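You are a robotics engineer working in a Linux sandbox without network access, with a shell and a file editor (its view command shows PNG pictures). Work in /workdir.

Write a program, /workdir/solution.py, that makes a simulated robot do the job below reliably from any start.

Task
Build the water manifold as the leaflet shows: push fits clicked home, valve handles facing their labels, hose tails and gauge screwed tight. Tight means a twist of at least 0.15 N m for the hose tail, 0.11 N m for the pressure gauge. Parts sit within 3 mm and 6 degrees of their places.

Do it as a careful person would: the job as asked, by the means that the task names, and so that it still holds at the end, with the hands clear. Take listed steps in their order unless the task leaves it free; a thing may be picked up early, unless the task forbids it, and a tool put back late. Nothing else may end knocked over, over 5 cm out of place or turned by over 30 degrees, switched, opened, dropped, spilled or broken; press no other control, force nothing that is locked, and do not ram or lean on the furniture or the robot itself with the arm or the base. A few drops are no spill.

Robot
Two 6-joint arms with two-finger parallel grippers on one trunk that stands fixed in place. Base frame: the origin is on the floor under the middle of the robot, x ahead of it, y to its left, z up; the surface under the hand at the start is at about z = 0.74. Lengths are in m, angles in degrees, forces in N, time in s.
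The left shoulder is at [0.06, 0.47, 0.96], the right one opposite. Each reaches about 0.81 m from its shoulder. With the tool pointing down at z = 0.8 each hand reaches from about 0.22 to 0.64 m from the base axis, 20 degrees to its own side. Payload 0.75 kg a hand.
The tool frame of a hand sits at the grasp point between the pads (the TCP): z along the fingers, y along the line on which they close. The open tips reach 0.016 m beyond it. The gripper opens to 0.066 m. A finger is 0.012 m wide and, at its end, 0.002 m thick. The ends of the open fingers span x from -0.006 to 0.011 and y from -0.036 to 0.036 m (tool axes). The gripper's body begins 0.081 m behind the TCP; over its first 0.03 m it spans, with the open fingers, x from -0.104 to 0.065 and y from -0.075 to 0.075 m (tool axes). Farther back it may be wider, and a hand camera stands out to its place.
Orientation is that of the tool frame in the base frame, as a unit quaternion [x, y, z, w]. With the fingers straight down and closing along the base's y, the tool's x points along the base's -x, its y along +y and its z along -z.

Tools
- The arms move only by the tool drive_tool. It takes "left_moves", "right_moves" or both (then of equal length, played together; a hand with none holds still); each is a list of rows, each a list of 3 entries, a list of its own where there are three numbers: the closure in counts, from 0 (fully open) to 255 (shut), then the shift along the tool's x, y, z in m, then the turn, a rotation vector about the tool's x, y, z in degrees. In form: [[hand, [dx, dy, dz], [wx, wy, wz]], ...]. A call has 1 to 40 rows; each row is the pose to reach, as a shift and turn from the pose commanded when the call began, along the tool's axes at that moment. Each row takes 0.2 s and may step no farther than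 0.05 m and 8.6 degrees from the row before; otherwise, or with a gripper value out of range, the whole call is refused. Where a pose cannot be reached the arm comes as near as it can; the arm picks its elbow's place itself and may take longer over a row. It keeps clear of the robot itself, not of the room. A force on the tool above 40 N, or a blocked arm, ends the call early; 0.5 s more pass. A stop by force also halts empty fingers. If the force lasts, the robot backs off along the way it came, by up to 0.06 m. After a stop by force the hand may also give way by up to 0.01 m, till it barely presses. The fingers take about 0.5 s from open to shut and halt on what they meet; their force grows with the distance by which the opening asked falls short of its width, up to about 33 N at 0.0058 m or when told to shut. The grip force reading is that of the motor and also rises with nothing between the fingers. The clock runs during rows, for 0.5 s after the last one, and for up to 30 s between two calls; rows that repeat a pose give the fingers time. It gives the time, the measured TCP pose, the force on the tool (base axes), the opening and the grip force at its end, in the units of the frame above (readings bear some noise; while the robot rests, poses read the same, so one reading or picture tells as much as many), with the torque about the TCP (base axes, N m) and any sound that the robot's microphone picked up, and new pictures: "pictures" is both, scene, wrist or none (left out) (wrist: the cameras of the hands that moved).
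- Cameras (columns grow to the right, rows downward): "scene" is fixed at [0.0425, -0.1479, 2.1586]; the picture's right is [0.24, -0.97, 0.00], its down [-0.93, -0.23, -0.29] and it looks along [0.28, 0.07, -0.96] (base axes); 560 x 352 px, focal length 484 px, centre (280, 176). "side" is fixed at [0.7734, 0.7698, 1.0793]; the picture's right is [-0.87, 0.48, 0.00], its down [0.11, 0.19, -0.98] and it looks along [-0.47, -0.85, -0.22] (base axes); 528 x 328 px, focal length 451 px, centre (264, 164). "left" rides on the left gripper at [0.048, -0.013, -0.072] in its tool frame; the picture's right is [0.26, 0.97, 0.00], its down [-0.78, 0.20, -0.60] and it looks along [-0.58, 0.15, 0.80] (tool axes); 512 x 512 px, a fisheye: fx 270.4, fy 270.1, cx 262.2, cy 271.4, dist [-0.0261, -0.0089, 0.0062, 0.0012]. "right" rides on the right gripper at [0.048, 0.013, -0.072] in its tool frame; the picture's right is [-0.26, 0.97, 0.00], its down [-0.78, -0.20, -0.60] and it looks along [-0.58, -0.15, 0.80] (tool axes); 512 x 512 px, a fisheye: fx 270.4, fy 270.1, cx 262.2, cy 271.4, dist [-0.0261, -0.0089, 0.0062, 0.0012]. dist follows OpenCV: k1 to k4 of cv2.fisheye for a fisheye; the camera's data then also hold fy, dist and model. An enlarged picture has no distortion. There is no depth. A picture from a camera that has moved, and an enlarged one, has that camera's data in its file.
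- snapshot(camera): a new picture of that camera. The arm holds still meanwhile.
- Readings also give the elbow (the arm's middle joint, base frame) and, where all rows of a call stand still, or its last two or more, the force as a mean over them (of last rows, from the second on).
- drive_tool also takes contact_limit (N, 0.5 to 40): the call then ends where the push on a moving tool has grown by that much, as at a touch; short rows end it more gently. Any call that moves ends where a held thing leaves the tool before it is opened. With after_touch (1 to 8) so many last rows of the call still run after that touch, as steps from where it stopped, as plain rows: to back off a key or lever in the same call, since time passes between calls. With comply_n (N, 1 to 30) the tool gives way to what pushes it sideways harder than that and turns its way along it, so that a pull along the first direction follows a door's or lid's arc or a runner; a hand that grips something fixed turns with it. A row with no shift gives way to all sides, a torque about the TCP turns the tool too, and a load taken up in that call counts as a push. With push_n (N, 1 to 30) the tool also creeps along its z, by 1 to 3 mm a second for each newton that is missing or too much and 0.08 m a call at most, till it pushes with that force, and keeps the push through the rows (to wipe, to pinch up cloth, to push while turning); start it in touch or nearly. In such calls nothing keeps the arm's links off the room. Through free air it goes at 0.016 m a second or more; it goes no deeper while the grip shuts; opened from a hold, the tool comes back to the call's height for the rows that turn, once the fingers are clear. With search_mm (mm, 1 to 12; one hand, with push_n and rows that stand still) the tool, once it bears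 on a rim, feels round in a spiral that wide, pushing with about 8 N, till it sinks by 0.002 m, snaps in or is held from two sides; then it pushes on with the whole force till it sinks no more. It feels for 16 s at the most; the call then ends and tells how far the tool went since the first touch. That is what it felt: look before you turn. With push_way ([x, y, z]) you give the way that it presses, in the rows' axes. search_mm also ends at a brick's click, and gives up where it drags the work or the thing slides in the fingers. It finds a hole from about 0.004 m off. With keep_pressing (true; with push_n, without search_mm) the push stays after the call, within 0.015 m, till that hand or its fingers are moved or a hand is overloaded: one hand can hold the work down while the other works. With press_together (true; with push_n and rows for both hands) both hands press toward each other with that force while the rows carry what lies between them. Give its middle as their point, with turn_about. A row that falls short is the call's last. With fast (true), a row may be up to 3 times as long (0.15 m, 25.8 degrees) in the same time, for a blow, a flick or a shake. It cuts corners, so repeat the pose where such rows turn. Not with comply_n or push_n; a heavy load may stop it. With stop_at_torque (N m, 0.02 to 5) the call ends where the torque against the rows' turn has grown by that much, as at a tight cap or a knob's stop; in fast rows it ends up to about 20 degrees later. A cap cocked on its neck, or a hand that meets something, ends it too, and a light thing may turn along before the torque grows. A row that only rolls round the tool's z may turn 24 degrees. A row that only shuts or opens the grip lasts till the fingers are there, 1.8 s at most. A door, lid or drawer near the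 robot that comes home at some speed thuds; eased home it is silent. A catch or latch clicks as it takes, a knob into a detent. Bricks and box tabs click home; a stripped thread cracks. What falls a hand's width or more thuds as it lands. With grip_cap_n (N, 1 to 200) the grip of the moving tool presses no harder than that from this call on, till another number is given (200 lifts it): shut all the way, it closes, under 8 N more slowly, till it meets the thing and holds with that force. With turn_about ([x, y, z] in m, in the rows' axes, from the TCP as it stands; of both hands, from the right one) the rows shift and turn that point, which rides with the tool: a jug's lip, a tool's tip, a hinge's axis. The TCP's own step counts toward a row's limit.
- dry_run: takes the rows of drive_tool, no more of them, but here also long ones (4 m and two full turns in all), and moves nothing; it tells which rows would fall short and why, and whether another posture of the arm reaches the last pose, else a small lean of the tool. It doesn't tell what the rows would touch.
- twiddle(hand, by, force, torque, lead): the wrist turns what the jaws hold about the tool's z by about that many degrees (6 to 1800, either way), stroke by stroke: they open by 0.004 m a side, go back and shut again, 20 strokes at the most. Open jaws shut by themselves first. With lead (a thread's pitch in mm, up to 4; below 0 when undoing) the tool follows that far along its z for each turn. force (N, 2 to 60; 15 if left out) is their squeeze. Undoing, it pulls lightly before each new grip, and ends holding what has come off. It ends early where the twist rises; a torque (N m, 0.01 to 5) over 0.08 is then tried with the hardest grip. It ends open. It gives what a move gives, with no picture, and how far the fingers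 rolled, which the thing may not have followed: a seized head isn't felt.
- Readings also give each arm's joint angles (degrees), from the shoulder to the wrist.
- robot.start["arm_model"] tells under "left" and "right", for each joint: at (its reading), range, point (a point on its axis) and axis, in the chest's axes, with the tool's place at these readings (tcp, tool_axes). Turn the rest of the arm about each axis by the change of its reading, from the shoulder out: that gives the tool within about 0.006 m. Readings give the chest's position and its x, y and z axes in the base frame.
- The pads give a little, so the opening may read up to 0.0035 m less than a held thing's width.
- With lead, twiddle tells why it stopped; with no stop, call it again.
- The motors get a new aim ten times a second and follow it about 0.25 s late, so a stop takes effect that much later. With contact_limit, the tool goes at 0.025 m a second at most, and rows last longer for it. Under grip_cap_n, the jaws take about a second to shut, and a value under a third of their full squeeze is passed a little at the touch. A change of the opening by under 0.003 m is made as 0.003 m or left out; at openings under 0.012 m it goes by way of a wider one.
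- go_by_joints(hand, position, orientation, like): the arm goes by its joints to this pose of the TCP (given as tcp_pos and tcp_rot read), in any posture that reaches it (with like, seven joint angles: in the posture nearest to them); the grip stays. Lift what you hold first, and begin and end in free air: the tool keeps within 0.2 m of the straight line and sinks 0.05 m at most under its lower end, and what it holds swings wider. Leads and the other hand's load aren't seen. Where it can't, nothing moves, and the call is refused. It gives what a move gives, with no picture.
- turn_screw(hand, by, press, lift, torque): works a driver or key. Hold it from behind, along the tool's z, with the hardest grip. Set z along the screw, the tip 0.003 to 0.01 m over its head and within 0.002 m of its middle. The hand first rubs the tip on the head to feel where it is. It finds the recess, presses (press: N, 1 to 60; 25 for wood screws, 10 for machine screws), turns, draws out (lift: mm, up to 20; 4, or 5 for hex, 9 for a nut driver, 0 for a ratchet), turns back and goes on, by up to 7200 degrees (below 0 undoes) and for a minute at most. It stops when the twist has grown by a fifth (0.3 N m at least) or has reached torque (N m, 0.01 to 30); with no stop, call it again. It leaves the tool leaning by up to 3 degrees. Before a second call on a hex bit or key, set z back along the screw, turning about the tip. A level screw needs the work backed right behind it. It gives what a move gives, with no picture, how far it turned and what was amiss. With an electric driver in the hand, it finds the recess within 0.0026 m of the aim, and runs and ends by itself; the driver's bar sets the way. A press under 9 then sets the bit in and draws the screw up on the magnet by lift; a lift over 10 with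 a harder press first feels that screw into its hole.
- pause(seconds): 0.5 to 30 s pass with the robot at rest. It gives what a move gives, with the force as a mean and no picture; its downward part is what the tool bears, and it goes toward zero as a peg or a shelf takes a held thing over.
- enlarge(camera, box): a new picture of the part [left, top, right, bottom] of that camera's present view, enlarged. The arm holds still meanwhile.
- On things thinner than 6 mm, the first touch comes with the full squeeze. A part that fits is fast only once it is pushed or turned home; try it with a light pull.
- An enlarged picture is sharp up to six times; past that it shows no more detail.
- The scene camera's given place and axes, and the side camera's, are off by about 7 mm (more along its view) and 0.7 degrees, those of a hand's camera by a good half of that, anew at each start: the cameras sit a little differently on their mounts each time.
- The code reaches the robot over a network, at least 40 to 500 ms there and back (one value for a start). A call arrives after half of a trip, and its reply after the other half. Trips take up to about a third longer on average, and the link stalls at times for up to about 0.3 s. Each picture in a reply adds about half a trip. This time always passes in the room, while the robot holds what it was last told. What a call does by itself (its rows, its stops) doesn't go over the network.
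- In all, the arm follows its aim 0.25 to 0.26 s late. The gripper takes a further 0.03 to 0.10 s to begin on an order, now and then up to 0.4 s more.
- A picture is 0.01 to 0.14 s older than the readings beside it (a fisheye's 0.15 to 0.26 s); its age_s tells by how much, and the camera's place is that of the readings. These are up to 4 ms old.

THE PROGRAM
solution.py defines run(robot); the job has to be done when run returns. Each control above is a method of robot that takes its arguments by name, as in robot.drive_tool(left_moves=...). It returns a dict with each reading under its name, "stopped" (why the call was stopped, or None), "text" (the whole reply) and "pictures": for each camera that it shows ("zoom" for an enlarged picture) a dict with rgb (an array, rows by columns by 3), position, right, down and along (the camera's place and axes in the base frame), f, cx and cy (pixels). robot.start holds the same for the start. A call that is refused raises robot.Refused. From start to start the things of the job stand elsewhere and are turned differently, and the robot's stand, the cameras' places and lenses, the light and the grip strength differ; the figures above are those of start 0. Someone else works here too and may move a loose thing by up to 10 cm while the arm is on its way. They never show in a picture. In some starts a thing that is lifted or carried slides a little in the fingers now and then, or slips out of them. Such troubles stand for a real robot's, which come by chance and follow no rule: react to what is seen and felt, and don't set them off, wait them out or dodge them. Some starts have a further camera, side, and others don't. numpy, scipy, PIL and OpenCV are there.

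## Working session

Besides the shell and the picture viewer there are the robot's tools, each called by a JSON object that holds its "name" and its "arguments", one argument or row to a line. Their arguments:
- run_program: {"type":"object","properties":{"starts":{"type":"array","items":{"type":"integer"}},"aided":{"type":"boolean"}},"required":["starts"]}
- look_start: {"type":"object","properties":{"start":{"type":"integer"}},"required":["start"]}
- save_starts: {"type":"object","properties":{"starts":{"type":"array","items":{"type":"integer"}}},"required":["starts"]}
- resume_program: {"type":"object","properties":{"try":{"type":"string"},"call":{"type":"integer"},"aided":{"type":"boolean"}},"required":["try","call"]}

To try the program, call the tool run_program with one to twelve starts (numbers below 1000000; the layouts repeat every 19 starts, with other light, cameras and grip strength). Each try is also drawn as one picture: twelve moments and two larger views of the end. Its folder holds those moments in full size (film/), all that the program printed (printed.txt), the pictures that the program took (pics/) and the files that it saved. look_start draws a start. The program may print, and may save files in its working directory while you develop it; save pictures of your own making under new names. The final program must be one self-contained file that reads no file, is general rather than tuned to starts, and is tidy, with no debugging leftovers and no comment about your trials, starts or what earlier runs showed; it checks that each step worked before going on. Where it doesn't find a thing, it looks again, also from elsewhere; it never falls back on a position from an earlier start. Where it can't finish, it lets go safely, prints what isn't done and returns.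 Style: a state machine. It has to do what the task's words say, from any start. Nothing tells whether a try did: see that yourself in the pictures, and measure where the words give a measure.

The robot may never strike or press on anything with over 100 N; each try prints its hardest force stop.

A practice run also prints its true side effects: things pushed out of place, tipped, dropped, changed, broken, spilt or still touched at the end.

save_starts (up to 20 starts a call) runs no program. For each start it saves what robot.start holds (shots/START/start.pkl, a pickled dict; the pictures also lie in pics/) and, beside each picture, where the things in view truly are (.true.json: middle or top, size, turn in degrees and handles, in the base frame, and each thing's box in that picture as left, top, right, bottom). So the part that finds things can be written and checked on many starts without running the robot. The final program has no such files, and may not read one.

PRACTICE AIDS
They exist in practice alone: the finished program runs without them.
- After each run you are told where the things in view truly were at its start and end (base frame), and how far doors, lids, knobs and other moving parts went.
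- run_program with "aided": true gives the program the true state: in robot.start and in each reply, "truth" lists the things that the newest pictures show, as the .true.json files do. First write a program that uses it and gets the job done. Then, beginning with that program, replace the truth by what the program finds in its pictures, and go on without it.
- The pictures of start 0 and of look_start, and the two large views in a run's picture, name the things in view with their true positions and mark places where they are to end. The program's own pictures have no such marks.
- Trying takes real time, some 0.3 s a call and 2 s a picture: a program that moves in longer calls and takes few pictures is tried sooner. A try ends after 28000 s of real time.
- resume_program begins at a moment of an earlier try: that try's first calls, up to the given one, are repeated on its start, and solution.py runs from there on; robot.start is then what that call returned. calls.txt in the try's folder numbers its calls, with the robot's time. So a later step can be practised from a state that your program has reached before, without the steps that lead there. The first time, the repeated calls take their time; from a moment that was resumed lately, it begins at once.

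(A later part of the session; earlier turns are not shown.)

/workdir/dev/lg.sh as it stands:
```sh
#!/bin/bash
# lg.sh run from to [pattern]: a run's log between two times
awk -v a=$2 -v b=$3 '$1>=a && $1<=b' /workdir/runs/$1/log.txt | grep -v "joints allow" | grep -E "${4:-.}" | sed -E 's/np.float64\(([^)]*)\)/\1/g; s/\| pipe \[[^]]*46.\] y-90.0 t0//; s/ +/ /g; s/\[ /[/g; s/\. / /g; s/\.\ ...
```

```bash
cd /workdir && grep -E "TROUBLE|rings|dropping|standing strainer" runs/030_start0/log.txt | cut -c1-200; echo; grep -E "## (seat|tighten|check_tight|take_thread|turn_valve)|twist|truth total|standing (red|blue|yellow)" runs/030_start0/log.txt | awk '!/twist/ || $NF>1000' | sed -E 's/np.float64\(([^)]*)\)/\1/g; s/ +/ /g; s/\[ /[/g; s/\. / /g; s/\.\]/]/g' | cut -c1-230 | head -120
```

```text
 436.1     dropping [-0.   0.7  1. ] [ 0.1 -0.6  0.4] F [-0.4  0.8  5.7] T [-0.08  0.05 -0.03]
 439.5   rings [(0.78, 0.32, 0.97), (0.2, 0.15, 0.91), (0.14, 0.09, 0.84), (0.26, 0.08, 0.81), (0.79, 0.32, 0.94), (0.13, 0.13, 0.89)]
 439.5   standing strainer washer [0.79] True 0 [-1.6 -1.6  1.4] [   1.2    0.  -125.5] 2.51
 470.3     dropping [ 0.3 -0.2  1.2] [-0.2 -0.1 -0.2] F [-6.1 -8.   2.6] T [ 0.05 -0.    0.05]
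 473.3   rings [(0.8, 0.37, 0.98), (0.78, 0.32, 0.94), (0.16, 0.05, 0.74), (0.41, 0.25, 0.89), (0.19, 0.22, 0.86), (0.35, 0.27, 0.9)]
 473.3   standing strainer washer [0.8] True 0 [0.2 1.1 0.9] [-0.3 -0.5  1. ] 4.37
 502.7     dropping [1.  0.7 0.1] [-0.  -0.1 -0.2] F [7.2 7.  0.7] T [-0.07  0.03 -0.01]
 506.0   rings [(0.9, 0.34, 0.96), (0.45, 0.22, 0.87), (0.47, 0.24, 0.87), (0.41, 0.18, 0.82), (0.35, 0.13, 0.78), (0.23, 0.17, 0.81)]
 506.0   standing strainer washer [0.9] True 0 [-0.3  0.6  0.6] [-0.9 -2.  -0. ] 5.0

 541.9 ## take_thread hose tail on the yellow valve
 656.5 twist -0.009 idle -0.058 total 1051
 657.3 truth total 1051 | washer [11 -43 196] y156 t0 | tail [11 -43 212] y-77 t0 | valve [3 -43 165] y1 t0 mine [12 -42 212]
 667.5 twist -0.003 idle -0.055 total 1110
 668.3 truth total 1110 | washer [12 -42 196] y156 t1 | tail [13 -42 212] y224 t1 | valve [4 -42 166] y1 t1 mine [12 -42 212]
 668.3 ## seat hose tail on the yellow valve
 678.2 twist inf idle -0.068 total 1127
 679.0 truth total 1127 | washer [11 -42 196] y155 t0 | tail [12 -42 212] y207 t0 | valve [4 -42 165] y0 t0 mine [12 -42 212]
 679.0 ## tighten hose tail on the yellow valve
 688.4 twist 0.227 idle -0.047 total 1129
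 689.2 truth total 1129 | washer [10 -43 196] y154 t1 | tail [11 -43 212] y204 t1 | valve [3 -43 165] y-1 t1 mine [12 -42 212]
 689.2 ## tighten hose tail on the yellow valve
 698.1 twist 0.205 idle -0.091 total 1131
 698.9 truth total 1131 | washer [12 -43 196] y152 t0 | tail [12 -43 212] y202 t0 | valve [4 -42 165] y-3 t0 mine [12 -42 212]
 698.9 ## check_tight hose tail on the yellow valve
 707.4 standing yellow valve [0.69] False 0.07 [0.2 -0.2 -0.4] [-0.2 0.8 -4.6] 0.16
 707.4 ## turn_valve yellow valve
 724.7 standing yellow valve [0.63] False -0.13 [1.2 0 -0.1] [0.2 -1 -1 ] 0.16
 729.1 standing yellow valve [0.64] True 0.15 [0.4 0 -0.5] [0.1 0.5 -0.9] 0.15
 729.1 ## turn_valve yellow valve
 766.8 ## take_thread hose tail on the blue valve
 902.2 twist 0.017 idle -0.042 total 1054
 903.0 truth total 1054 | washer [11 43 178] y173 t1 | tail [11 43 195] y-77 t1 | valve [4 42 147] y-1 t1 mine [12 42 194]
 912.4 twist -0.027 idle -0.061 total 1110
 913.2 truth total 1110 | washer [11 43 178] y173 t1 | tail [11 42 194] y227 t1 | valve [4 42 147] y-1 t1 mine [12 42 194]
 913.2 ## seat hose tail on the blue valve
 931.1 twist inf idle -0.052 total 1149
 931.9 truth total 1149 | washer [11 44 178] y172 t2 | tail [11 44 194] y190 t2 | valve [4 43 147] y-2 t2 mine [12 42 194]
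 931.9 ## tighten hose tail on the blue valve
 941.0 twist 0.188 idle -0.073 total 1151
 941.8 truth total 1151 | washer [12 43 178] y170 t1 | tail [12 43 194] y188 t1 | valve [4 43 147] y-4 t1 mine [12 42 194]
 941.8 ## tighten hose tail on the blue valve
 950.8 twist 0.209 idle -0.076 total 1153
 951.5 truth total 1153 | washer [12 43 178] y168 t1 | tail [11 43 194] y185 t1 | valve [4 43 147] y-7 t1 mine [12 42 194]
 951.5 ## check_tight hose tail on the blue valve
 957.6 standing blue valve [0.79] True 0.64 [0.5 -0.2 -0.4] [-0.5 -0.3 -7.1] 0.17
 957.6 ## turn_valve blue valve
 974.7 standing blue valve [0.67] True 0.16 [1.5 0.1 0.3] [0.1 -2 2.4] 0.18
 974.7 ## turn_valve blue valve
1014.0 ## take_thread hose tail on the red valve
1138.0 twist 0.019 idle -0.059 total 1051
1138.8 truth total 1051 | washer [13 128 161] y208 t0 | valve [4 127 130] y2 t0 | tail [12 127 177] y-58 t0 mine [12 128 177]
1147.1 twist -0.044 idle -0.067 total 1110
1147.9 truth total 1110 | washer [12 127 161] y208 t1 | valve [3 127 130] y2 t1 | tail [11 126 177] y243 t1 mine [12 128 177]
1147.9 ## seat hose tail on the red valve
1158.6 twist inf idle -0.094 total 1130
1159.4 truth total 1130 | washer [13 128 161] y206 t0 | valve [4 127 130] y1 t0 | tail [12 127 177] y223 t0 mine [12 128 177]
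1159.4 ## tighten hose tail on the red valve
1168.2 twist 0.096 idle -0.022 total 1133
1169.0 truth total 1133 | washer [13 128 161] y206 t1 | valve [4 127 130] y1 t1 | tail [12 127 177] y222 t1 mine [12 128 177]
1169.0 ## tighten hose tail on the red valve
1177.9 twist 0.133 idle -0.067 total 1137
1178.7 truth total 1137 | washer [13 128 161] y206 t0 | valve [4 127 130] y0 t0 | tail [12 127 177] y222 t0 mine [12 128 177]
1178.7 ## tighten hose tail on the red valve
1188.2 twist 0.150 idle -0.021 total 1141
1189.0 truth total 1141 | washer [13 129 161] y206 t0 | valve [4 128 130] y0 t0 | tail [12 128 177] y222 t0 mine [12 128 177]
1189.0 ## tighten hose tail on the red valve
1197.9 twist 0.170 idle -0.032 total 1145
1198.7 truth total 1145 | washer [13 129 161] y206 t0 | valve [4 128 130] y0 t0 | tail [12 128 177] y222 t0 mine [12 128 177]
1198.7 ## check_tight hose tail on the red valve
1205.2 standing red valve [0.67] True 0.49 [0.3 -0 -0.3] [-0.1 0.3 0.6] 0.19
1205.2 ## turn_valve red valve
1239.0 ## take_thread pressure gauge
1359.5 twist -0.055 idle -0.085 total 1060
1360.3 truth total 1060 | adaptor [12 -128 84] y-39 t1 | gauge [12 -128 117] y269 t1 mine [12 -128 117]
1360.3 ## seat pressure gauge
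1376.6 twist inf idle -0.071 total 1087
1377.4 truth total 1087 | adaptor [12 -128 84] y-39 t0 | gauge [12 -128 116] y242 t0 mine [12 -128 116]
1377.4 ## tighten pressure gauge
1387.3 twist 0.264 idle -0.042 total 1110
1388.1 truth total 1110 | adaptor [11 -128 84] y-54 t1 | gauge [11 -128 116] y218 t1 mine [12 -128 116]
1388.1 ## tighten pressure gauge
1397.6 twist 0.284 idle -0.054 total 1134
1398.4 truth total 1134 | adaptor [11 -128 84] y-78 t0 | gauge [11 -128 116] y194 t0 mine [12 -128 116]
1398.4 ## check_tight pressure gauge
1408.6 standing red valve [0.71] True 0.35 [0.3 -0 -0.4] [-0 0.3 1.1] 0.16
1408.6 ## turn_valve red valve
1412.8 standing blue valve [0.69] True 0.47 [0.6 0.1 -0.4] [0.1 0.1 2.6] 0.15
1412.8 ## turn_valve blue valve
1431.8 standing blue valve [0.66] False 0.06 [1.4 -0.2 0.1] [-0.3 -1.2 -3.4] 0.16
1438.6 standing blue valve [0.69] True 0.61 [0.4 -0.1 -0.3] [-0.4 0.1 -1.8] 0.17
1438.6 ## turn_valve blue valve
1445.3 standing yellow valve [0.65] False 0.09 [0.5 -0.1 -0.5] [-0 0.5 -0.7] 0.15
1445.3 ## turn_valve yellow valve
```

```bash
cd /workdir && bash dev/lg.sh 030_start0 1147 1200 "turned|twist" 220; bash dev/lg.sh 030_start0 668 700 "turned|twist" 220;  bash dev/lg.sh 030_start0 913 952 "turned|twist" 220; bash dev/lg.sh 030_start0 1360 1400 "turned|twist" 220
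```

```text
1147.1 twist -0.044 idle -0.067 total 1110
1155.8 turned -20.4 of -40.0 F27 True tz 0.05 -0.11 Fz 18 -3 [0 0.4 0.6] [-0.8 0.7 0 ] 0.0348
1158.6 twist inf idle -0.094 total 1130
1165.0 turned -2.6 of -3.5 F27 False tz 0.09 0.16 Fz 14 13 [0.1 0.8 -2.5] [-0.4 0.3 0 ] 0.0344
1168.2 twist 0.096 idle -0.022 total 1133
1174.9 turned -3.8 of -4.5 F27 False tz 0.01 0.20 Fz 14 13 [0.9 0.5 -1.3] [-0.5 0.2 0 ] 0.0344
1177.9 twist 0.133 idle -0.067 total 1137
1185.3 turned -4.2 of -5.5 F27 False tz -0.09 0.22 Fz 20 14 [1.7 0.6 1 ] [-0.6 0.2 -0 ] 0.034
1188.2 twist 0.150 idle -0.021 total 1141
1195.0 turned -4.4 of -5.5 F27 False tz -0.14 0.24 Fz 14 14 [1.7 0.5 -0.2] [-0.8 0.2 -0 ] 0.0344
1197.9 twist 0.170 idle -0.032 total 1145
 676.0 turned -17.1 of -40.0 F27 True tz 0.06 0.09 Fz 13 3 [-0.8 0.3 1 ] [0.2 -1.2 0 ] 0.034
 678.2 twist inf idle -0.068 total 1127
 685.3 turned -2.3 of -3.5 F27 False tz 0.03 0.28 Fz 10 13 [0.3 -1.4 -2.6] [-0.5 -0.6 -0 ] 0.0348
 688.4 twist 0.227 idle -0.047 total 1129
 695.3 turned -1.8 of -3.5 F27 False tz 0.08 0.27 Fz 16 15 [-1.4 0.6 -0.2] [-0.2 -0.7 -0 ] 0.0348
 698.1 twist 0.205 idle -0.091 total 1131
 928.3 turned -38.7 of -40.0 F27 True tz -0.08 -0.05 Fz 18 0 [-1.1 0.9 1.3] [-0.7 0.1 0 ] 0.0344
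 931.1 twist inf idle -0.052 total 1149
 938.1 turned -2.2 of -3.5 F27 False tz 0.03 0.24 Fz 13 12 [1.1 2 -2.6] [-0.4 0.7 0 ] 0.0348
 941.0 twist 0.188 idle -0.073 total 1151
 947.9 turned -2.1 of -3.5 F27 False tz -0.12 0.27 Fz 11 14 [2.1 1.3 -0.7] [-0.9 0.8 0 ] 0.0348
 950.8 twist 0.209 idle -0.076 total 1153
1373.7 turned -26.7 of -40.0 F20 True tz 0.01 -0.12 Fz 13 -3 [0.5 -0.8 0.4] [-0.3 -0.1 -0 ] 0.0408
1376.6 twist inf idle -0.071 total 1087
1383.9 turned -23.7 of -25.0 F20 False tz 0.10 0.32 Fz 8 12 [-0.5 -0.9 -2.4] [-0.1 -0.4 -0 ] 0.0404
1387.3 twist 0.264 idle -0.042 total 1110
1394.2 turned -23.5 of -25.0 F20 False tz 0.03 0.34 Fz 10 13 [-0.1 -0.1 -0.8] [-0.1 -0.2 -0 ] 0.04
1397.6 twist 0.284 idle -0.054 total 1134
```

```bash
cd /workdir && cat src/60_survey.py
```

```text
# ------------------------------------------------------------------- the view from overhead
TABLE_HEIGHT = 0.74
WORK_AREA = (-0.24, 0.26), (-0.52, 0.52)
DETAIL = 0.8 * MM       # the size of a pixel on the table, in the stitched picture


def find_board(view):
    """The board's pose in the frame of a fixed camera, or None."""
    fits = []
    for y, x in itertools.product((0, 0.06, -0.06, 0.12, -0.12, 0.18, -0.18), (0.49, 0.43, 0.55)):
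        guess = inv(view.stated) @ shift(x, y, TABLE_HEIGHT)
        doubt = spread([25, 25, 6], [0.7, 0.7, 6])
        fits.append(align([view], BOARD, guess, doubt, [(TABLE, guess)]))
        if fits[-1].share > 0.75:
            break
    best = max(fits, key=lambda fit: fit.share)
    return best.T if best.share > 0.5 else None


def level_board(view, seen):
    """The board's pose in the base frame, from its pose in a fixed camera's frame."""
    T = view.stated @ seen
    return shift(T[0, 3], T[1, 3], TABLE_HEIGHT) @ rz(heading(T[:3, 0]))


def stitched_view(robot, camera, view, seen, area=WORK_AREA):
    """A sharp view of an area of the board, put together from enlarged pictures."""
    scale = np.clip(norm(seen[:3, 3]) / view.f / DETAIL, 1.5, 5)
    grid = np.array(list(itertools.product(*(np.linspace(*r, 30) for r in area), (0.02,))))
    uv = view.project(apply(seen, grid))
    uv = uv[view.shows(uv, 0)]
    if not len(uv):
        return None
    low, high = np.maximum(uv.min(0) - 4, 0).astype(int), np.minimum(uv.max(0) + 5, view.size).astype(int)
    size = tuple(((high - low) * scale).astype(int))
    focal, centre = view.focal * scale, (view.centre - low) * scale
    canvas = np.zeros(size[::-1] + (3,), np.uint8)

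    def paste(tile, border):
        k = focal / tile.focal
        move = np.c_[np.diag(k), centre - 0.5 - (tile.centre - 0.5) * k]
        cv2.warpAffine(tile.rgb, move, size, canvas, cv2.INTER_LINEAR, border)

    paste(view, cv2.BORDER_REPLICATE)
    counts = np.ceil((high - low) * scale / view.size - 0.15).clip(1).astype(int)
    step = (high - low) / counts
    for cell in itertools.product(*map(range, counts)):
        middle = low + step * (np.array(cell) + 0.5)
        if (np.abs(uv - middle) < step / 2).all(1).sum() > 2:
            half = view.size * ((step + 4) / view.size).max() / 2
            corner = np.clip(middle - half, 0, view.size - 2 * half)
            reply = robot.enlarge(camera=camera, box=np.r_[corner, corner + 2 * half].round().astype(int).tolist())
            paste(View(reply['pictures']['zoom']), cv2.BORDER_TRANSPARENT)
    right, down, along, position = view.stated[:3].T
    return View(dict(rgb=canvas, f=focal[0], fy=focal[1], cx=centre[0], cy=centre[1],
                     right=right, down=down, along=along, position=position))


# ------------------------------------------------------------------------- finding loose parts
DRAB = [MAT[m] for m in ('table', 'board', 'wood', 'white', 'grey', 'shade', 'black', 'steel', 'paper', 'mesh')]
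MARGINS = (-1.5 * MM, 2 * MM, -4.5 * MM)      # a part close to a step may rest beside it or on its edge


def distinct(kind, poses):
    """Those of the poses that differ from the ones before them."""
    kept = []
    for T in poses:
        if all(norm(apply(T, kind.corners) - apply(other, kind.corners), axis=1).max() > 3 * MM for other in kept):
            kept.append(T)
    return kept


def rest_doubt(kind, T, mm):
    """How a resting part may differ from its pose: mostly by a shift and a turn on the ground."""
    doubt = spread([mm, mm, 1], [3, 3, 8], inv(T) @ shift(*apply(T, kind.middle)))
    return doubt + spread(0, [0, 0, 6 * (not kind.is_round)])


def likelihood(looks, material):
    """The logarithm of how likely pixels are to show a material: lit, in shadow or in glare."""
    *rgb, hue, brightness = list(COLOURS.values())[material]
    best, seldom = np.float32(1), 1.7 if material in (MAT['table'], MAT['board']) else 1
    for light, glare, rarity in ((1, 0, 0), (0.7, 0, 0.7), (0.45, 0, 1.4), (0.28, 0, 2), (1, 50, 1.4), (1, 100, 2)):
        widths = np.array([hue / (1 + glare / 70) + 0.05 * (1 - light)] * 2 + [brightness], np.float32)
        d = (looks - features(np.minimum(np.multiply(rgb, light) + glare, 255))) / widths
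        cost = 0.5 * np.einsum('...k,...k', d, d) + np.float32(np.log(widths.prod()) + rarity * seldom)
        best = np.maximum(best, -cost)
    return best


class Evidence:
    """For each cell of a view and each material: does it show that rather than the known bodies (-1 to 1)?

    The camera's tint is taken from the board; where little of that shows, an earlier one is used."""

    def __init__(self, view, seen, bodies, tint=None):
        self.view, self.seen, self.bodies = view, seen, bodies
        self.step = max(1, int(2.2 * MM * view.f / abs(inv(seen)[2, 3])))
        rows, columns = np.mgrid[:view.size[1]:self.step, :view.size[0]:self.step]
        uv = np.stack([columns, rows], -1) + 0.5
        self.rays = view.rays(uv)
        depth, behind, _ = cast(bodies, self.rays.reshape(-1, 3))
        behind = behind.reshape(rows.shape)
        looks = view.smooth(0.8)[1][rows, columns]
        self.open = view.shows(uv, 2 * self.step) & (behind != MAT['finger'])
        mapped, plain = self.open & (behind != MAT['unknown']), self.open & (behind == MAT['board'])
        ample = plain.sum() > 0.15 * mapped.sum()
        self.tint = np.median((looks - LOOKS[behind])[plain if ample else mapped], 0) if ample or tint is None else tint
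        looks = looks - self.tint
        self.points = apply(inv(seen), self.rays * np.minimum(depth, 9).reshape(rows.shape + (1,)))
        likely = np.array([likelihood(looks, material) for material in MAT.values()])
        known = np.where(behind == MAT['unknown'], likely[DRAB].max(0), 1)
        for material in np.unique(behind):
            near = cv2.dilate((behind == material).astype(np.uint8), np.ones((3, 3), np.uint8))
            known = np.maximum(known, near * likely[material])
        bright = view.smooth(0.8)[1][..., 2]
        rough = cv2.GaussianBlur(np.hypot(*np.gradient(bright)), (0, 0), self.step)[rows, columns]
        even = cv2.erode((behind == MAT['table']).astype(np.uint8), np.ones((5, 5), np.uint8))
        known += even * np.clip(2 - rough * self.step / 0.011, -4, 2)
        rival = np.maximum(likely.max(0) - likely - 1, 0)
        gain = np.minimum(np.tanh((likely - known) / 2), 1 - np.tanh(rival / 5))
        self.gain = np.where(self.open, gain - 0.15, -0.15).astype(np.float32)

    def cells(self, points, materials):
        """Where the evidence for these materials at these points of the board lies in the flat table."""
        _, height, width = self.gain.shape
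        column, row = np.moveaxis(self.view.project(apply(self.seen, points)) / self.step + 0.25, -1, 0).astype(int)
        return (materials * height + row.clip(0, height - 1)) * width + column.clip(0, width - 1)

    def explain(self, solids, T):
        """Takes what a body hides out of the evidence."""
        hidden = np.isfinite(cast([(solids, self.seen @ T)], self.rays.reshape(-1, 3))[0]).reshape(self.open.shape)
        self.gain[:, hidden] = np.minimum(self.gain[:, hidden], -0.15)
        self.open = self.open & ~hidden
        self.bodies = self.bodies + [(solids, self.seen @ T)]

    def leaflet(self):
        """The leaflet's pose, from where paper gives way to table."""
        (_, side), across = np.array(LEAFLET[1]) * MM, np.linspace(-1, 1, 30)
        face = [(0, y * side, z) for y in 0.97 * across for z in (0.004, 0.01)]
        face += [(0, s * (side - d), z) for s in (-1, 1) for d in (0.005, 0.015) for z in np.linspace(0.01, 0.1, 8)]
        around = [(0, y * side, z) for y in 0.97 * across for z in (-0.006, -0.012)]
        around += [(0, s * (side + d), z) for s in (-1, 1) for d in (0.005, 0.015) for z in np.linspace(0.01, 0.1, 8)]
        signs = np.repeat([1, -1], len(face))
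        best = np.array([0.2, 0, 0])
        for reach, n in (((0.08, 0.24, 18), 21), ((0.012, 0.03, 3), 9)):
            trials = best + np.array(list(itertools.product(*(np.linspace(-r, r, n) for r in reach))))
            poses = shift(trials[:, 0], trials[:, 1]) @ rz(trials[:, 2]) @ ry(LEAFLET_LEAN)
            points = np.einsum('nij,kj->nki', poses[:, :3, :3], face + around) + poses[:, None, :3, 3]
            score = self.gain.flat[self.cells(points, MAT['paper'])] @ signs
            best, T = trials[score.argmax()], poses[score.argmax()]
        return T

    def seeds(self, kind):
        """Points around which the materials of a kind show."""
        pixels = kind.size * self.view.f / abs(inv(self.seen)[2, 3]) / self.step
        blobs, presence = {}, 0
        for rest in kind.rests:
            _, materials, weights = kind.template(self.seen @ rest)
            shares, product = np.bincount(materials, weights) / weights.sum(), 1
            for material in np.flatnonzero(shares > 0.05):
                if material not in blobs:
                    near, around = (cv2.GaussianBlur(self.gain[material].clip(0) ** 2, (0, 0), k * pixels)
                                    for k in (0.4, 1.2))
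                    blobs[material] = (near - around).clip(0) + 0.003
                product = product * blobs[material] ** shares[material]
            presence = np.maximum(presence, product * (1 - 5 * kind.rarity(rest)))
        for (low, high), values in zip(WORK_AREA, np.moveaxis(self.points, -1, 0)):
            presence *= (values > low - 0.05) & (values < high + 0.05)
        seeds = []
        while len(seeds) < 8 + 2 * kind.count and presence.max() > 0.01:
            row, column = np.unravel_index(presence.argmax(), presence.shape)
            seeds.append(self.points[row, column])
            cv2.circle(presence, (int(column), int(row)), int(pixels), 0, -1)
        return seeds

    def level(self, point, height):
        """The point at that height on the line of sight through a point."""
        eye = inv(self.seen)[:3, 3]
        return eye + (point - eye) * (height - eye[2]) / (point[2] - eye[2])

    def score(self, kind, T):
        points, materials, weights = kind.template(self.seen @ T)
        return self.gain.flat[self.cells(apply(T, points), materials)] @ weights

    def cover(self, kind, T):
        return self.score(kind, T) / kind.template(self.seen @ T)[2].sum()

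    def handle(self, kind, T):
        """How well a valve's handle shows at that pose (-1 to 1); one behind the body counts neither way."""
        points, materials, weights = kind.template(self.seen @ T)
        i = materials == kind.solids[1].mat
        return self.gain.flat[self.cells(apply(T, points[i]), materials[i])] @ weights[i] / 900

    def ring(self, T):
        """How well a washer's ring shows at that pose, before any background: a score, and the share that is black."""
        points, materials, weights = WASHER.template(self.seen @ T)
        points = apply(self.seen @ T, points)
        i = (materials == MAT['black']) & (cast(self.bodies, unit(points))[0] > norm(points, axis=1) - 2 * MM)
        red, _, bright = lookup(self.view.smooth(1.2)[1], self.view.project(points)).T
        black = weights @ (i & (red < 0.22 + max(self.tint[0], 0)) & (bright < 1.38))
        return (3 * black - 2 * weights @ i) / 1000, black / max(weights @ i, 40)

    def hides(self, kind, T):
        """The share of a part that lies behind the known bodies or outside the picture."""
        points = apply(self.seen @ T, kind.template(self.seen @ T)[0])
        behind = cast(self.bodies, unit(points))[0] < norm(points, axis=1) - 4 * MM
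        return np.mean(behind | ~self.view.shows(self.view.project(points)))

    def scan(self, kind, seed):
        """For each way to rest, the best pose of a part near a seed, by falling score."""
        grid = np.mgrid[-6:7, -6:7].reshape(2, -1).T * max(kind.size / 12, 2 * MM)
        offsets, options = np.c_[grid, 0 * grid[:, 0]], []
        for rest in kind.rests:
            middle = self.level(seed, seed[2].clip(0, PLATE_TOP * MM) + apply(rest, kind.middle)[2])
            moves = self.cells(middle + offsets, 0) - self.cells(middle, 0)
            scores = []
            for yaw in AZIMUTHS[:1 if kind.is_round and abs(rest[2, 2]) > 0.99 else None]:
                T = shift(*middle) @ rz(yaw) @ pose(rest[:3, :3], (0, 0, 0)) @ shift(*-kind.middle)
                points, materials, weights = kind.template(self.seen @ T)
                found = self.gain.take(self.cells(apply(T, points), materials) + moves[:, None], mode='clip') @ weights
                scores.append((found.max(), shift(*offsets[found.argmax()]) @ T))
            options += sorted(scores, key=lambda option: -option[0])[:1]
        return sorted(options, key=lambda option: -option[0])

    def lay(self, kind, T, margin):
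        """The pose at rest that looks like T from this camera."""
        middle = apply(T, kind.middle)
        for _ in range(3):
            rest = at_rest(kind, T, margin)
            T = shift(*self.level(middle, apply(rest, kind.middle)[2]) - apply(T, kind.middle)) @ T
        return at_rest(kind, T, margin)

    def judge(self, kind, guesses, mm):
        """Fits guesses, each a list of variants, to the edges; gives the likely poses and the best share of edges."""
        fits = []
        for variants in guesses:
            for k, T in enumerate(distinct(kind, variants)):
                fit = align([self.view], kind.solids, self.seen @ T, rest_doubt(kind, T, mm), self.bodies)
                T = tidy(kind, inv(self.seen) @ fit.T)
                fits.append((fit.share + self.cover(kind, T) - 0.02 * k - kind.rarity(T), T, fit.share))
        fits.sort(key=lambda fit: -fit[0])
        self.table = [(round(w, 2), round(s, 2)) for w, _, s in fits]  #dev
        return distinct(kind, [T for worth, T, _ in fits if worth > fits[0][0] - 0.25])[:5], fits[0][2]

    def measure(self, kind, options):
        """Judges the best poses of a scan."""
        guesses = [T for score, T in options if score >= options[0][0] - 0.3 * abs(options[0][0])][:3]
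        guesses += [kind.reversed(T) for T in guesses if kind.family == 'riser']
        return self.judge(kind, [[self.lay(kind, T, margin) for margin in MARGINS] for T in guesses], 2)

    def parts(self, wanted, mirages=()):
        """Finds loose parts of the wanted kinds (one entry for each part), the most evident first.

        Mirages are parts that a close look has not borne out; what was one twice is passed over."""
        wanted, found = list(wanted), []
        queue = [(np.inf, kind, seed, None) for kind in dict.fromkeys(wanted) for seed in self.seeds(kind)]
        while queue:
            queue.sort(key=lambda entry: entry[0])
            _, kind, seed, measured = queue.pop()
            if kind not in wanted:
                continue
            if measured is None:
                options = self.scan(kind, seed)
                worth, T = options[0]
                if self.cover(kind, T) < 0.12:
                    continue
                if not queue or worth >= queue[-1][0]:
                    measured = self.measure(kind, options)
            if measured is not None:
                (T, *_), share = measured
                worth, cover = self.score(kind, T) * share ** 2, self.cover(kind, T)
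                middle = apply(T, kind.middle)
                refuted = sum(part.kind is kind and norm(part.middle - middle) < 0.015 for part in mirages)
                if cover < 0.12 or share < 0.5 or refuted > 1 or middle[0] < TABLE_EDGE * MM:
                    continue
                if not queue or worth >= queue[-1][0]:
                    log('  found', kind.name, round(worth), round(share, 2), round(cover, 2), (apply(T, kind.middle) * 1000).round())  #dev
                    wanted.remove(kind)
                    found.append(Part(kind, *measured[0]))
                    self.explain(kind.solids, T)
                    continue
            queue.append((worth, kind, seed, measured))
        return found
```

```bash
cd /workdir && cat src/50_planning.py
```

```text
# ---------------------------------------------------------------------------------- planning
BACK_OFF, LIFT = 0.055, 0.045       # the straight ways to and from a grip
FAR = 0.03                          # a gap wider than this is as good as any
LEAST_GAP = -1.8 * MM               # where nothing else will do, a finger may scrape along something
FINGER_GAPS = (0.008, 0.004)        # between an open finger and the part, at each side
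AZIMUTHS = np.arange(0, 360, 15.0)
LEANS = (0, 15, 30, 40, 50, 58, 66, 75, 85, 95, 108, 117, 127, 140, 160, 180)
PLATFORM = box((-400, 205), (-620, 620), (0, 855))      # the robot's own, in the base frame


class Part:
    """One part, where it is, and how far it has got: loose, held, laid (in its place) or fast."""

    def __init__(self, kind, T, *others):
        self.kind, self.T, self.state, self.solids = kind, T, 'loose', kind.solids
        self.others = others        # poses that would look much the same from where it was seen
        self.tried = False          # whether a try at its socket has shown which end is which

    @property
    def middle(self):
        return apply(self.T, self.kind.middle)

    @property
    def is_aloft(self):
        """Whether it is up on the manifold."""
        return self.middle[2] > SOCKET_TOP * MM - 0.005

    @property
    def mouth(self):
        return apply(self.T, [0, 0, self.kind.length])

    def blocks(self):
        return [block.moved(self.T) for block in self.kind.blocks]


Leg = collections.namedtuple('Leg', 'cost part arm place')      # one arm takes one part to one place


def part_spheres(kind, in_hand):
    """A group of spheres, like those of the hand, for a part that it holds."""
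    spheres = [(0, 0, z, kind.radius + 2 * MM) for z in np.linspace(6 * MM, kind.length - 6 * MM, 5)]
    if not kind.is_round:
        spheres += [(-0.03, 0, z, 0.01) for z in (0.018, 0.033, 0.048)]
    spheres = np.array(spheres)
    return np.c_[apply(in_hand, spheres[:, :3]), spheres[:, 3], np.zeros(len(spheres))]


def clearance(tools, opening, blocks, groups=HAND):
    """The least gap between the blocks and the hand at each of these poses."""
    gaps = np.full(len(tools), FAR)
    if not len(tools):
        return gaps
    position, axes = tools[:, :3, 3], np.ascontiguousarray(np.swapaxes(tools[:, :3, :3], 1, 2))
    blocks = [b for b in blocks if b.distance(position[::1 + len(tools) // 400]).min() < 0.3]
    for group in groups:
        centre = group[:, :3].mean(0)
        size = (norm(group[:, :3] - centre, axis=1) + group[:, 3]).max()
        origin = position + axes[:, 1] * np.reshape(group[0, 4] * opening / 2, (-1, 1))
        middles = origin + centre @ axes
        for block in blocks:
            i = np.flatnonzero((block.distance(middles) - size < gaps) & (gaps > -4 * MM))
            if len(i):
                points = origin[i, None] + group[:, :3] @ axes[i]
                found = block.distance(points.reshape(-1, 3)).reshape(len(i), -1) - group[:, 3]
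                gaps[i] = np.minimum(gaps[i], found.min(1))
    return gaps


def forearm_clearance(arm, q, blocks):
    frames = joint_frames(arm.side, q + arm.offsets)
    elbow, wrist = (apply(inv(arm.board), frames[k][:, :3, 3]) for k in (2, 3))
    points = np.concatenate([wrist + t * (elbow - wrist) for t in (0.15, 0.35, 0.6)])
    tall = [b for b in blocks if b.frame[2, 3] + norm(b.half) > 0.09]
    return np.min([b.distance(points) for b in tall], 0).reshape(3, -1).min(0) - 0.04


def gap_cost(gap):
    scrape = np.where(gap < 0, 7 - 6000 * gap, 0)
    return np.where(gap > LEAST_GAP, 3 * np.exp(-np.maximum(gap, 0) / 0.0025) + scrape, np.inf)


def turning_cost(angle):
    return np.where(np.abs(wrap(angle)) < 1, 0, 2 + np.abs(wrap(angle)) / 90)


def joint_cost(q):
    """How near joint angles are to a limit, to full stretch or to the wrist's singularity."""
    pitch = np.abs(q[..., 4])
    cost = (np.maximum(48 - q[..., 2], 0) / 14) ** 2 + (np.maximum(25 - pitch, 0) / 14) ** 2
    cost += (np.maximum(np.abs(q[..., [3, 5]]) - 140, 0) ** 2).sum(-1) / 900 + 0.4 * (q[..., 4] < 0)
    return np.where(((q > LOWEST) & (q < HIGHEST)).all(-1) & (pitch > LEAST_PITCH), cost, np.inf)


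def posture_costs(arm, tools, ways):
    """The cost of reaching each tool pose and the poses on the ways from it, and the joints for it."""
    cost, joints = np.full(len(tools), np.inf), np.zeros((len(tools), 6))
    wrist = apply(arm.board, tools[:, :3, 3] - HAND_LENGTH * tools[:, :3, 2])
    i = np.flatnonzero((norm(wrist - SHOULDER[arm.side], axis=1) < 0.604) & (wrist[:, 0] > 0.13))
    plain = arm.joints(np.stack([tools[i]] + [way(tools[i]) for way in ways]), False)
    flipped = wrap((plain + arm.offsets) * [1, 1, 1, 1, -1, 1] + [0, 0, 0, 180, 0, 180]) - arm.offsets
    for q in (plain, flipped):
        each = joint_cost(q)
        smooth = (np.abs(q - q[0]).max((0, 2), initial=0) < 50) & (q[..., 4] * q[0, :, 4] > 0).all(0)
        total = np.where(smooth, 0.6 * each[0] + 0.4 * each.max(0), np.inf)
        better = total < cost[i]
        cost[i[better]], joints[i[better]] = total[better], q[0, better]
    return cost, joints


def backed_off(tools):
    return tools @ shift(z=-BACK_OFF)


def lifted(tools):
    return shift(z=LIFT) @ tools


def pad_point(back):
    """The middle of the pads, so far from the TCP toward the tips."""
    return shift(2.5 * MM + 0.1 * back, 0, back)


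def open_width(width, gap):
    return np.minimum(width + 2 * gap, WIDEST)


class Grips:
    """The ways to hold a kind of part: tool poses in its frame, by style and by azimuth about its axis."""

    def __init__(self, kind):
        styles = np.array([(*station, lean, roll, back) for station in kind.stations for lean in LEANS
                           for roll in (0, 180) for back in kind.backs])
        z, radius, cost, self.lean, self.roll, back = styles.T
        self.width = 2 * radius
        held = tool_turn(AZIMUTHS, self.lean[:, None], self.roll[:, None])
        self.poses = shift(z=z[:, None]) @ held @ inv(pad_point(back))[:, None]
        n = 1 if kind.is_round else len(AZIMUTHS)
        tools, width = self.poses[:, :n].reshape(-1, 4, 4), np.repeat(self.width, n)
        gap = np.full(len(tools), -FAR)
        i = np.flatnonzero(clearance(tools, width + 0.002, kind.blocks, FACES) > 0.5 * MM)
        gap[i] = np.min([clearance(tools[i] @ shift(z=-k * 0.012), width[i] + 0.008, kind.blocks) for k in range(3)], 0)
        near = np.where(gap > -0.5 * MM, gap_cost(gap + 0.5 * MM), np.inf)
        self.cost = (cost + (back / 0.01) ** 2 / 2)[:, None] + near.reshape(-1, n) + 0 * AZIMUTHS
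        self.usable = np.isfinite(self.cost).any(1, keepdims=True)
        self.blind = (1.5 * (self.roll > 0) * (self.lean > 10) + 0.4 * (self.lean < 25))[:, None]     # a poor view
        self.feeble = 6 * (self.width < 0.02)[:, None]      # too narrow to twist with


class Planner:
    """Chooses grips, places to set parts down and paths, clear of everything known."""

    def __init__(self, arms):
        self.arms = arms
        self.parts = []
        self.leaflet = []
        self.mirages = []       # parts that were not where they had been seen
        self.last = None        # the style of the grip that was planned last
        self.grips = {kind: Grips(kind) for kind in KINDS if kind not in VALVES}
        self.grips.update(dict.fromkeys(VALVES, Grips(VALVES[0])))

    def obstacles(self, *spared):
        """All but the supports, grown a little: a finger may brush a support, but nothing else."""
        blocks = FIXTURES[len(SUPPORTS):] + self.leaflet + [PLATFORM.moved(inv(self.arms[0].board))]
        blocks += [b for part in self.parts if part not in spared and part.state != 'held' for b in part.blocks()]
        return [Block(b.frame, b.half + 1.5 * MM, b.is_round) for b in blocks]

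    def hold_costs(self, arm, tools, width, blocks, ways=(backed_off, lifted)):
        """For tool poses that hold a part so wide: their cost, their joints and how wide to open there."""
        cost, joints = posture_costs(arm, tools, ways)
        width, opening = np.full(len(tools), width), np.zeros(len(tools))
        i = np.flatnonzero(np.isfinite(cost))
        shut = clearance(tools[i], width[i], SUPPORTS + blocks)
        cost[i[shut <= LEAST_GAP]] = np.inf
        i, shut = i[shut > LEAST_GAP], shut[shut > LEAST_GAP]
        if len(i):
            shut = np.minimum(shut, forearm_clearance(arm, joints[i], blocks))
        best = np.full(len(i), np.inf)
        for extra, gap in zip((0, 0.8), FINGER_GAPS):
            k = np.flatnonzero(best > extra + gap_cost(shut))
            wide, at = open_width(width[i[k]], gap), tools[i[k]]
            free = np.minimum(shut[k], clearance(at, wide, SUPPORTS + blocks))
            for back in (0.015, 0.035):
                free = np.minimum(free, clearance(at @ shift(z=-back), wide, blocks))
            total = extra + gap_cost(free)
            better = total < best[k]
            best[k[better]], opening[i[k[better]]] = total[better], wide[better]
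        cost[i] += best
        return cost + 3 * tools[:, 2, 1] ** 2 + np.maximum(tools[:, 2, 2] + 0.45, 0), joints, opening

    def grip_costs(self, arm, kind, places, blocks, wanted, **options):
        """Tables by place, style and azimuth: the cost of the wanted grips, their joints and their opening."""
        grips, index = self.grips[kind], []
        for n, place in enumerate(places):
            up = place[2] @ grips.poses
            lowest = np.min([up @ point for point in ((0.054, 0, -0.076, 1), (-0.1, 0, -0.111, 1))], 0)
            style, azimuth = np.nonzero(wanted & (up[..., 2] < 0.4) & (np.abs(up[..., 1]) < 0.75) & (lowest > 0.018))
            index.append(np.c_[0 * style + n, style, azimuth])
        n, style, azimuth = index = tuple(np.vstack(index).T)
        tools = np.array(places)[n] @ grips.poses[style, azimuth]
        shape = (len(places),) + grips.cost.shape
        tables = np.full(shape, np.inf, np.float32), np.zeros(shape + (6,), np.float32), np.zeros(shape, np.float32)
        for table, values in zip(tables, self.hold_costs(arm, tools, grips.width[style], blocks, **options)):
            table[index] = values
        return tables

    def pick_costs(self, arm, kind, places, blocks, wanted=True):
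        """Costs by what stays the same while a part is carried: a round part's azimuth does not."""
        own = self.grips[kind].cost
        table = self.grip_costs(arm, kind, places, blocks, wanted & np.isfinite(own))[0] + own
        return table.min(-1, keepdims=True) if kind.is_round else table

    def fit_costs(self, arm, kind, goal, blocks):
        """The same for a part's place in the manifold, where a valve may still be turned."""
        grips = self.grips[kind]
        table = self.grip_costs(arm, kind, [goal], blocks, grips.usable)[0][0] + grips.blind
        if kind.is_round:
            return (table + grips.cost).min(-1, keepdims=True)
        return grips.cost + (table[:, None] + turning_cost(AZIMUTHS - AZIMUTHS[:, None])).min(-1)

    @staticmethod
    def spots(blocks):
        """Free places on the board, spread along it, each with the room around it."""
        x, y = np.meshgrid(np.arange(-0.16, 0.125, 0.01), np.arange(-0.37, 0.375, 0.01))
        points = np.c_[x.ravel(), y.ravel(), np.full(x.size, (BOARD_TOP + 9) * MM)]
        room = np.min([b.distance(points) for b in SUPPORTS[2:] + blocks], 0)
        room = np.minimum(room, 0.035 + np.minimum(0.165 - np.abs(points[:, 0] + 0.02), 0.4 - np.abs(points[:, 1])))
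        worth = np.minimum(room, 0.075) - 0.012 * (points[:, 0] > 0.06) - 0.02 * np.abs(points[:, 1])
        spots = []
        while len(spots) < 7 and worth.max() > 0:
            k = worth.argmax()
            spots.append((shift(*points[k, :2], BOARD_TOP * MM), room[k]))
            worth[norm(points - points[k], axis=1) < 0.085] = 0
        return spots

    def rests(self, part, blocks):
        """Ways to set a part down for a new grip, and a cost for each."""
        kind, rests = part.kind, []
        for spot, room in self.spots(blocks):
            if room > np.hypot(*kind.corners[:, :2].T).max() + 0.008:
                stand = {'riser': 0.6, 'washer': 0.3, 'gauge': 0.8}.get(kind.family, 0)
                rests += [(spot @ rz(yaw) @ kind.upright, stand) for yaw in AZIMUTHS[::24 if kind.is_round else 2]]
            if room > np.hypot(kind.length / 2, kind.radius) + 0.012 and kind is not WASHER:
                lying = min(kind.lying, key=lambda T: norm(T[2, :3] - part.T[2, :3]))
                rests += [(spot @ rz(yaw) @ lying, 0.5) for yaw in AZIMUTHS[::3]]
        return [T for T, _ in rests], np.array([cost for _, cost in rests])

    def least_pick_cost(self, part, blocks):
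        return min(self.pick_costs(arm, part.kind, [part.T], blocks).min() for arm in self.arms)

    def route(self, part, goal, spared=(), later=None):
        """The first leg of the cheapest way to bring a part to the goal, with up to two new grips.

        With later, the part is first set down where it can still be taken once these blocks are there."""
        kind, blocks, regrip = part.kind, self.obstacles(part, *spared), 3.0
        picks = [self.pick_costs(arm, kind, [part.T], blocks)[0] for arm in self.arms]
        best = Leg(np.inf, part, None, None)
        if not any(np.isfinite(pick).any() for pick in picks):
            return best
        blocks = blocks + (later or [])
        fits = [self.fit_costs(arm, kind, goal, blocks) for arm in self.arms]
        for arm, pick, fit in zip(self.arms, picks, fits):
            if later is None and (pick + fit).min() < best.cost:
                best = Leg((pick + fit).min(), part, arm, goal)
        places, extra = self.rests(part, blocks)
        for regrips in (1, 2):
            if best.cost < regrip * regrips + 2.5 or not places:
                break
            rests = [self.pick_costs(arm, kind, places, blocks, np.isfinite(pick) | np.isfinite(fit) | (regrips > 1))
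                     for arm, pick, fit in zip(self.arms, picks, fits)]
            onward = extra + regrip + np.min([(rest + fit).min((1, 2)) for rest, fit in zip(rests, fits)], 0)
            if regrips > 1:
                onward = extra + regrip + np.min([(rest + (rest + onward[:, None, None]).min(0)).min((1, 2))
                                                  for rest in rests], 0)
            for arm, pick, rest in zip(self.arms, picks, rests):
                total = (pick + rest).min((1, 2)) + onward
                if total.min() < best.cost:
                    best = Leg(total.min(), part, arm, places[total.argmin()])
        return best

    def grip(self, arm, part, place, fitting, near=None):
        """The best grip that takes a part to that place: tool pose, joints, width and opening."""
        kind, blocks = part.kind, self.obstacles(part)
        grips = self.grips[kind]
        put = self.fit_costs(arm, kind, place, blocks) if fitting else self.pick_costs(arm, kind, [place], blocks)[0]
        cost, joints, opening = (table[0] for table in
                                 self.grip_costs(arm, kind, [part.T], blocks, np.isfinite(put + grips.cost)))
        total = cost + grips.cost + put + (0 if near is None else np.abs(joints - near).max(-1) / 40)
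        key = np.unravel_index(total.argmin(), total.shape)
        if not np.isfinite(total[key]):
            return None
        self.last = grips, key[0]
        return part.T @ grips.poses[key], joints[key].astype(float), grips.width[key[0]], float(opening[key])

    def regret(self):
        """Makes the last grip, and those like it, less likely to be chosen again."""
        if self.last:
            grips, style = self.last
            grips.cost[(grips.lean == grips.lean[style]) & (grips.roll == grips.roll[style])] += 1.5
        self.last = None

    def placing(self, arm, part, in_hand, width, place, fitting):
        """How to hold a part at a place, given how it sits in the hand: cost, tool pose, joints and opening."""
        turns = np.arange(0, 360, 5.0) if part.kind.is_round or fitting else np.zeros(1)
        tools = place @ rz(turns) @ inv(in_hand)
        cost, joints, opening = self.hold_costs(arm, tools, width, self.obstacles(part))
        k = (cost + (0 if part.kind.is_round else turning_cost(turns))).argmin()
        return cost[k], tools[k], joints[k], opening[k]

    def stroke(self, part, angle):
        """The best grip to turn a standing part about its axis by the angle, or as far as one stroke goes.

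        Gives the arm, the tool's pose, its joints, the width, the opening and the stroke's angle."""
        grips, best = self.grips[part.kind], (np.inf, None)
        step, needed = int(np.sign(angle)), int(np.ceil(abs(angle) / AZIMUTHS[1]))
        for arm in self.arms:
            cost, joints, opening = (table[0] for table in self.grip_costs(
                arm, part.kind, [part.T], self.obstacles(part), grips.usable & (grips.lean[:, None] < 100),
                ways=(backed_off,)))
            smooth = np.abs(np.roll(joints, -step, 1) - joints).max(-1) < 40
            worst, narrowest = cost, opening
            for k in range(1, min(needed, 16) + 1):
                worst = np.where(np.roll(smooth, (1 - k) * step, 1), np.maximum(worst, np.roll(cost, -k * step, 1)), np.inf)
                narrowest = np.minimum(narrowest, np.roll(opening, -k * step, 1))
                total = worst + grips.cost + grips.blind + grips.feeble + 1.5 * np.log2(np.ceil(needed / k))
                key = np.unravel_index(total.argmin(), total.shape)
                if total[key] < best[0]:
                    self.last = grips, key[0]
                    best = total[key], (arm, part.T @ grips.poses[key], joints[key].astype(float), grips.width[key[0]],
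                                        float(narrowest[key]), step * min(abs(angle), k * AZIMUTHS[1]))
        return best[1]

    def viewpoint(self, arm, target, azimuth, lean, distance):
        """The cost and the joints of a view of a point, with the fingers pointing at it about that way."""
        turns = tool_turn(AZIMUTHS, np.arange(0, 61, 15.0)[:, None]).reshape(-1, 4, 4)
        tools, blocks = shift(*target) @ turns @ shift(z=-distance), SUPPORTS + self.obstacles()
        cost, joints = posture_costs(arm, tools, ())
        gap = np.minimum(clearance(tools, WIDEST, blocks), forearm_clearance(arm, joints, blocks))
        cost += gap_cost(gap - 0.02) + angle_between(tools[:, :3, 2], tool_turn(azimuth, lean)[:3, 2]) / 20
        return cost.min(), joints[cost.argmin()]

    def path(self, arm, goal, load=()):
        """Joint angles to go by, from where the arm is to the goal; load holds a held part's spheres.

        The legs between random postures are taken for free until the most promising ones have been checked."""
        blocks, groups, random = SUPPORTS + self.obstacles(), HAND + list(load), np.random.default_rng(0)
        ends = np.array([arm.q, goal])

        def room(q):
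            tools = arm.tool(q)
            gap = np.minimum(clearance(tools, arm.opening, blocks, groups), forearm_clearance(arm, q, blocks))
            return tools[:, :3, 3], gap

        def risk(tcp):
            """Of losing a part that slips out there."""
            beyond = (tcp[..., 0] < -0.19) | (np.abs(tcp[..., 1]) > 0.45)
            return bool(load) * (2500 * np.maximum(tcp[..., 2] - 0.08, 0) + 1000 * beyond)

        def fine(tcp, gap):
            near = end_gaps - 0.2 * np.abs(end_gaps) - 2 * MM + 0.2 * norm(tcp[..., None, :] - end_points, axis=-1)
            return gap > np.minimum(near.min(-1), 0.022)

        end_points, end_gaps = room(ends)
        for count in (60, 250, 600):
            nodes = np.vstack([ends, self.waypoints(arm, ends, count, random)])
            tcp, gap = room(nodes)
            nodes, tcp = nodes[fine(tcp, gap)], tcp[fine(tcp, gap)]
            length = norm(tcp - tcp[:, None], axis=2)
            graph = 30 + np.abs(nodes - nodes[:, None]).max(2) + length * (100 + 0.8 * risk((tcp + tcp[:, None]) / 2))
            checked = np.eye(len(nodes), dtype=bool)
            for _ in range(40):
                far, before = dijkstra(graph, indices=[0, 1], return_predecessors=True)
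                if np.isinf(far[1, 0]):
                    break
                stops = [0]
                while stops[-1] != 1:
                    stops.append(before[1, stops[-1]])
                if checked[stops[:-1], stops[1:]].all():
                    return nodes[stops[1:]]
                promise = np.where(checked, np.inf, far[0, :, None] + graph + far[1])
                a, b = np.unravel_index(np.argsort(promise, axis=None)[:60], graph.shape)
                t = np.linspace(0, 1, 25)[:, None, None]
                way, gap = room((nodes[a] + t * (nodes[b] - nodes[a])).reshape(-1, 6))
                way, gap = way.reshape(len(t), -1, 3), gap.reshape(len(t), -1)
                free = fine(way, gap).all(0) & (norm(way - way[0] - t * (way[-1] - way[0]), axis=2).max(0) < 0.17)
                free &= way[..., 2].min(0) > np.minimum(way[0, :, 2], way[-1, :, 2]) - 0.035
                cost = 30 + np.abs(nodes[a] - nodes[b]).max(1) + 3000 * (FAR - gap.mean(0))
                cost += (norm(np.diff(way, axis=0), axis=2) * (100 + risk(way[1:]))).sum(0)
                graph[a, b] = graph[b, a] = np.where(free, cost, np.inf)
                checked[a, b] = checked[b, a] = True
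        raise Trouble(f'no free path for the {arm.side} arm')

    @staticmethod
    def waypoints(arm, ends, count, random):
        """Postures above both ends of a way, drawn in toward the shoulder, and strewn about between them."""
        t = np.clip(random.uniform(-0.3, 1.3, (count, 1)), 0, 1)
        q = ends[0] + t * (ends[1] - ends[0])
        q[:, 3:] += random.normal(0, 30, (count, 3)) * random.random((count, 1))
        tools, (a, b) = arm.tool(q), arm.tool(ends)[:, :3, 3]
        tools[:, :3, 3] = a + t * (b - a) + random.normal(0, 0.08, (count, 3)) * random.random((count, 1))
        tools[:, 2, 3] = random.uniform(0.07, 0.36, count)
        found = [arm.joints(tools, q[:, 4] < 0)]
        for end in ends:
            found.append(arm.joints(shift(z=np.array([0.03, 0.06, 0.12, 0.2])) @ arm.tool(end), end[4] < 0))
            found.append([np.r_[end[0], -12, 100, wrist] for wrist in (end[3:], (0, 60, 0))])
        found = np.vstack(found)
        return found[np.isfinite(joint_cost(found))]
```

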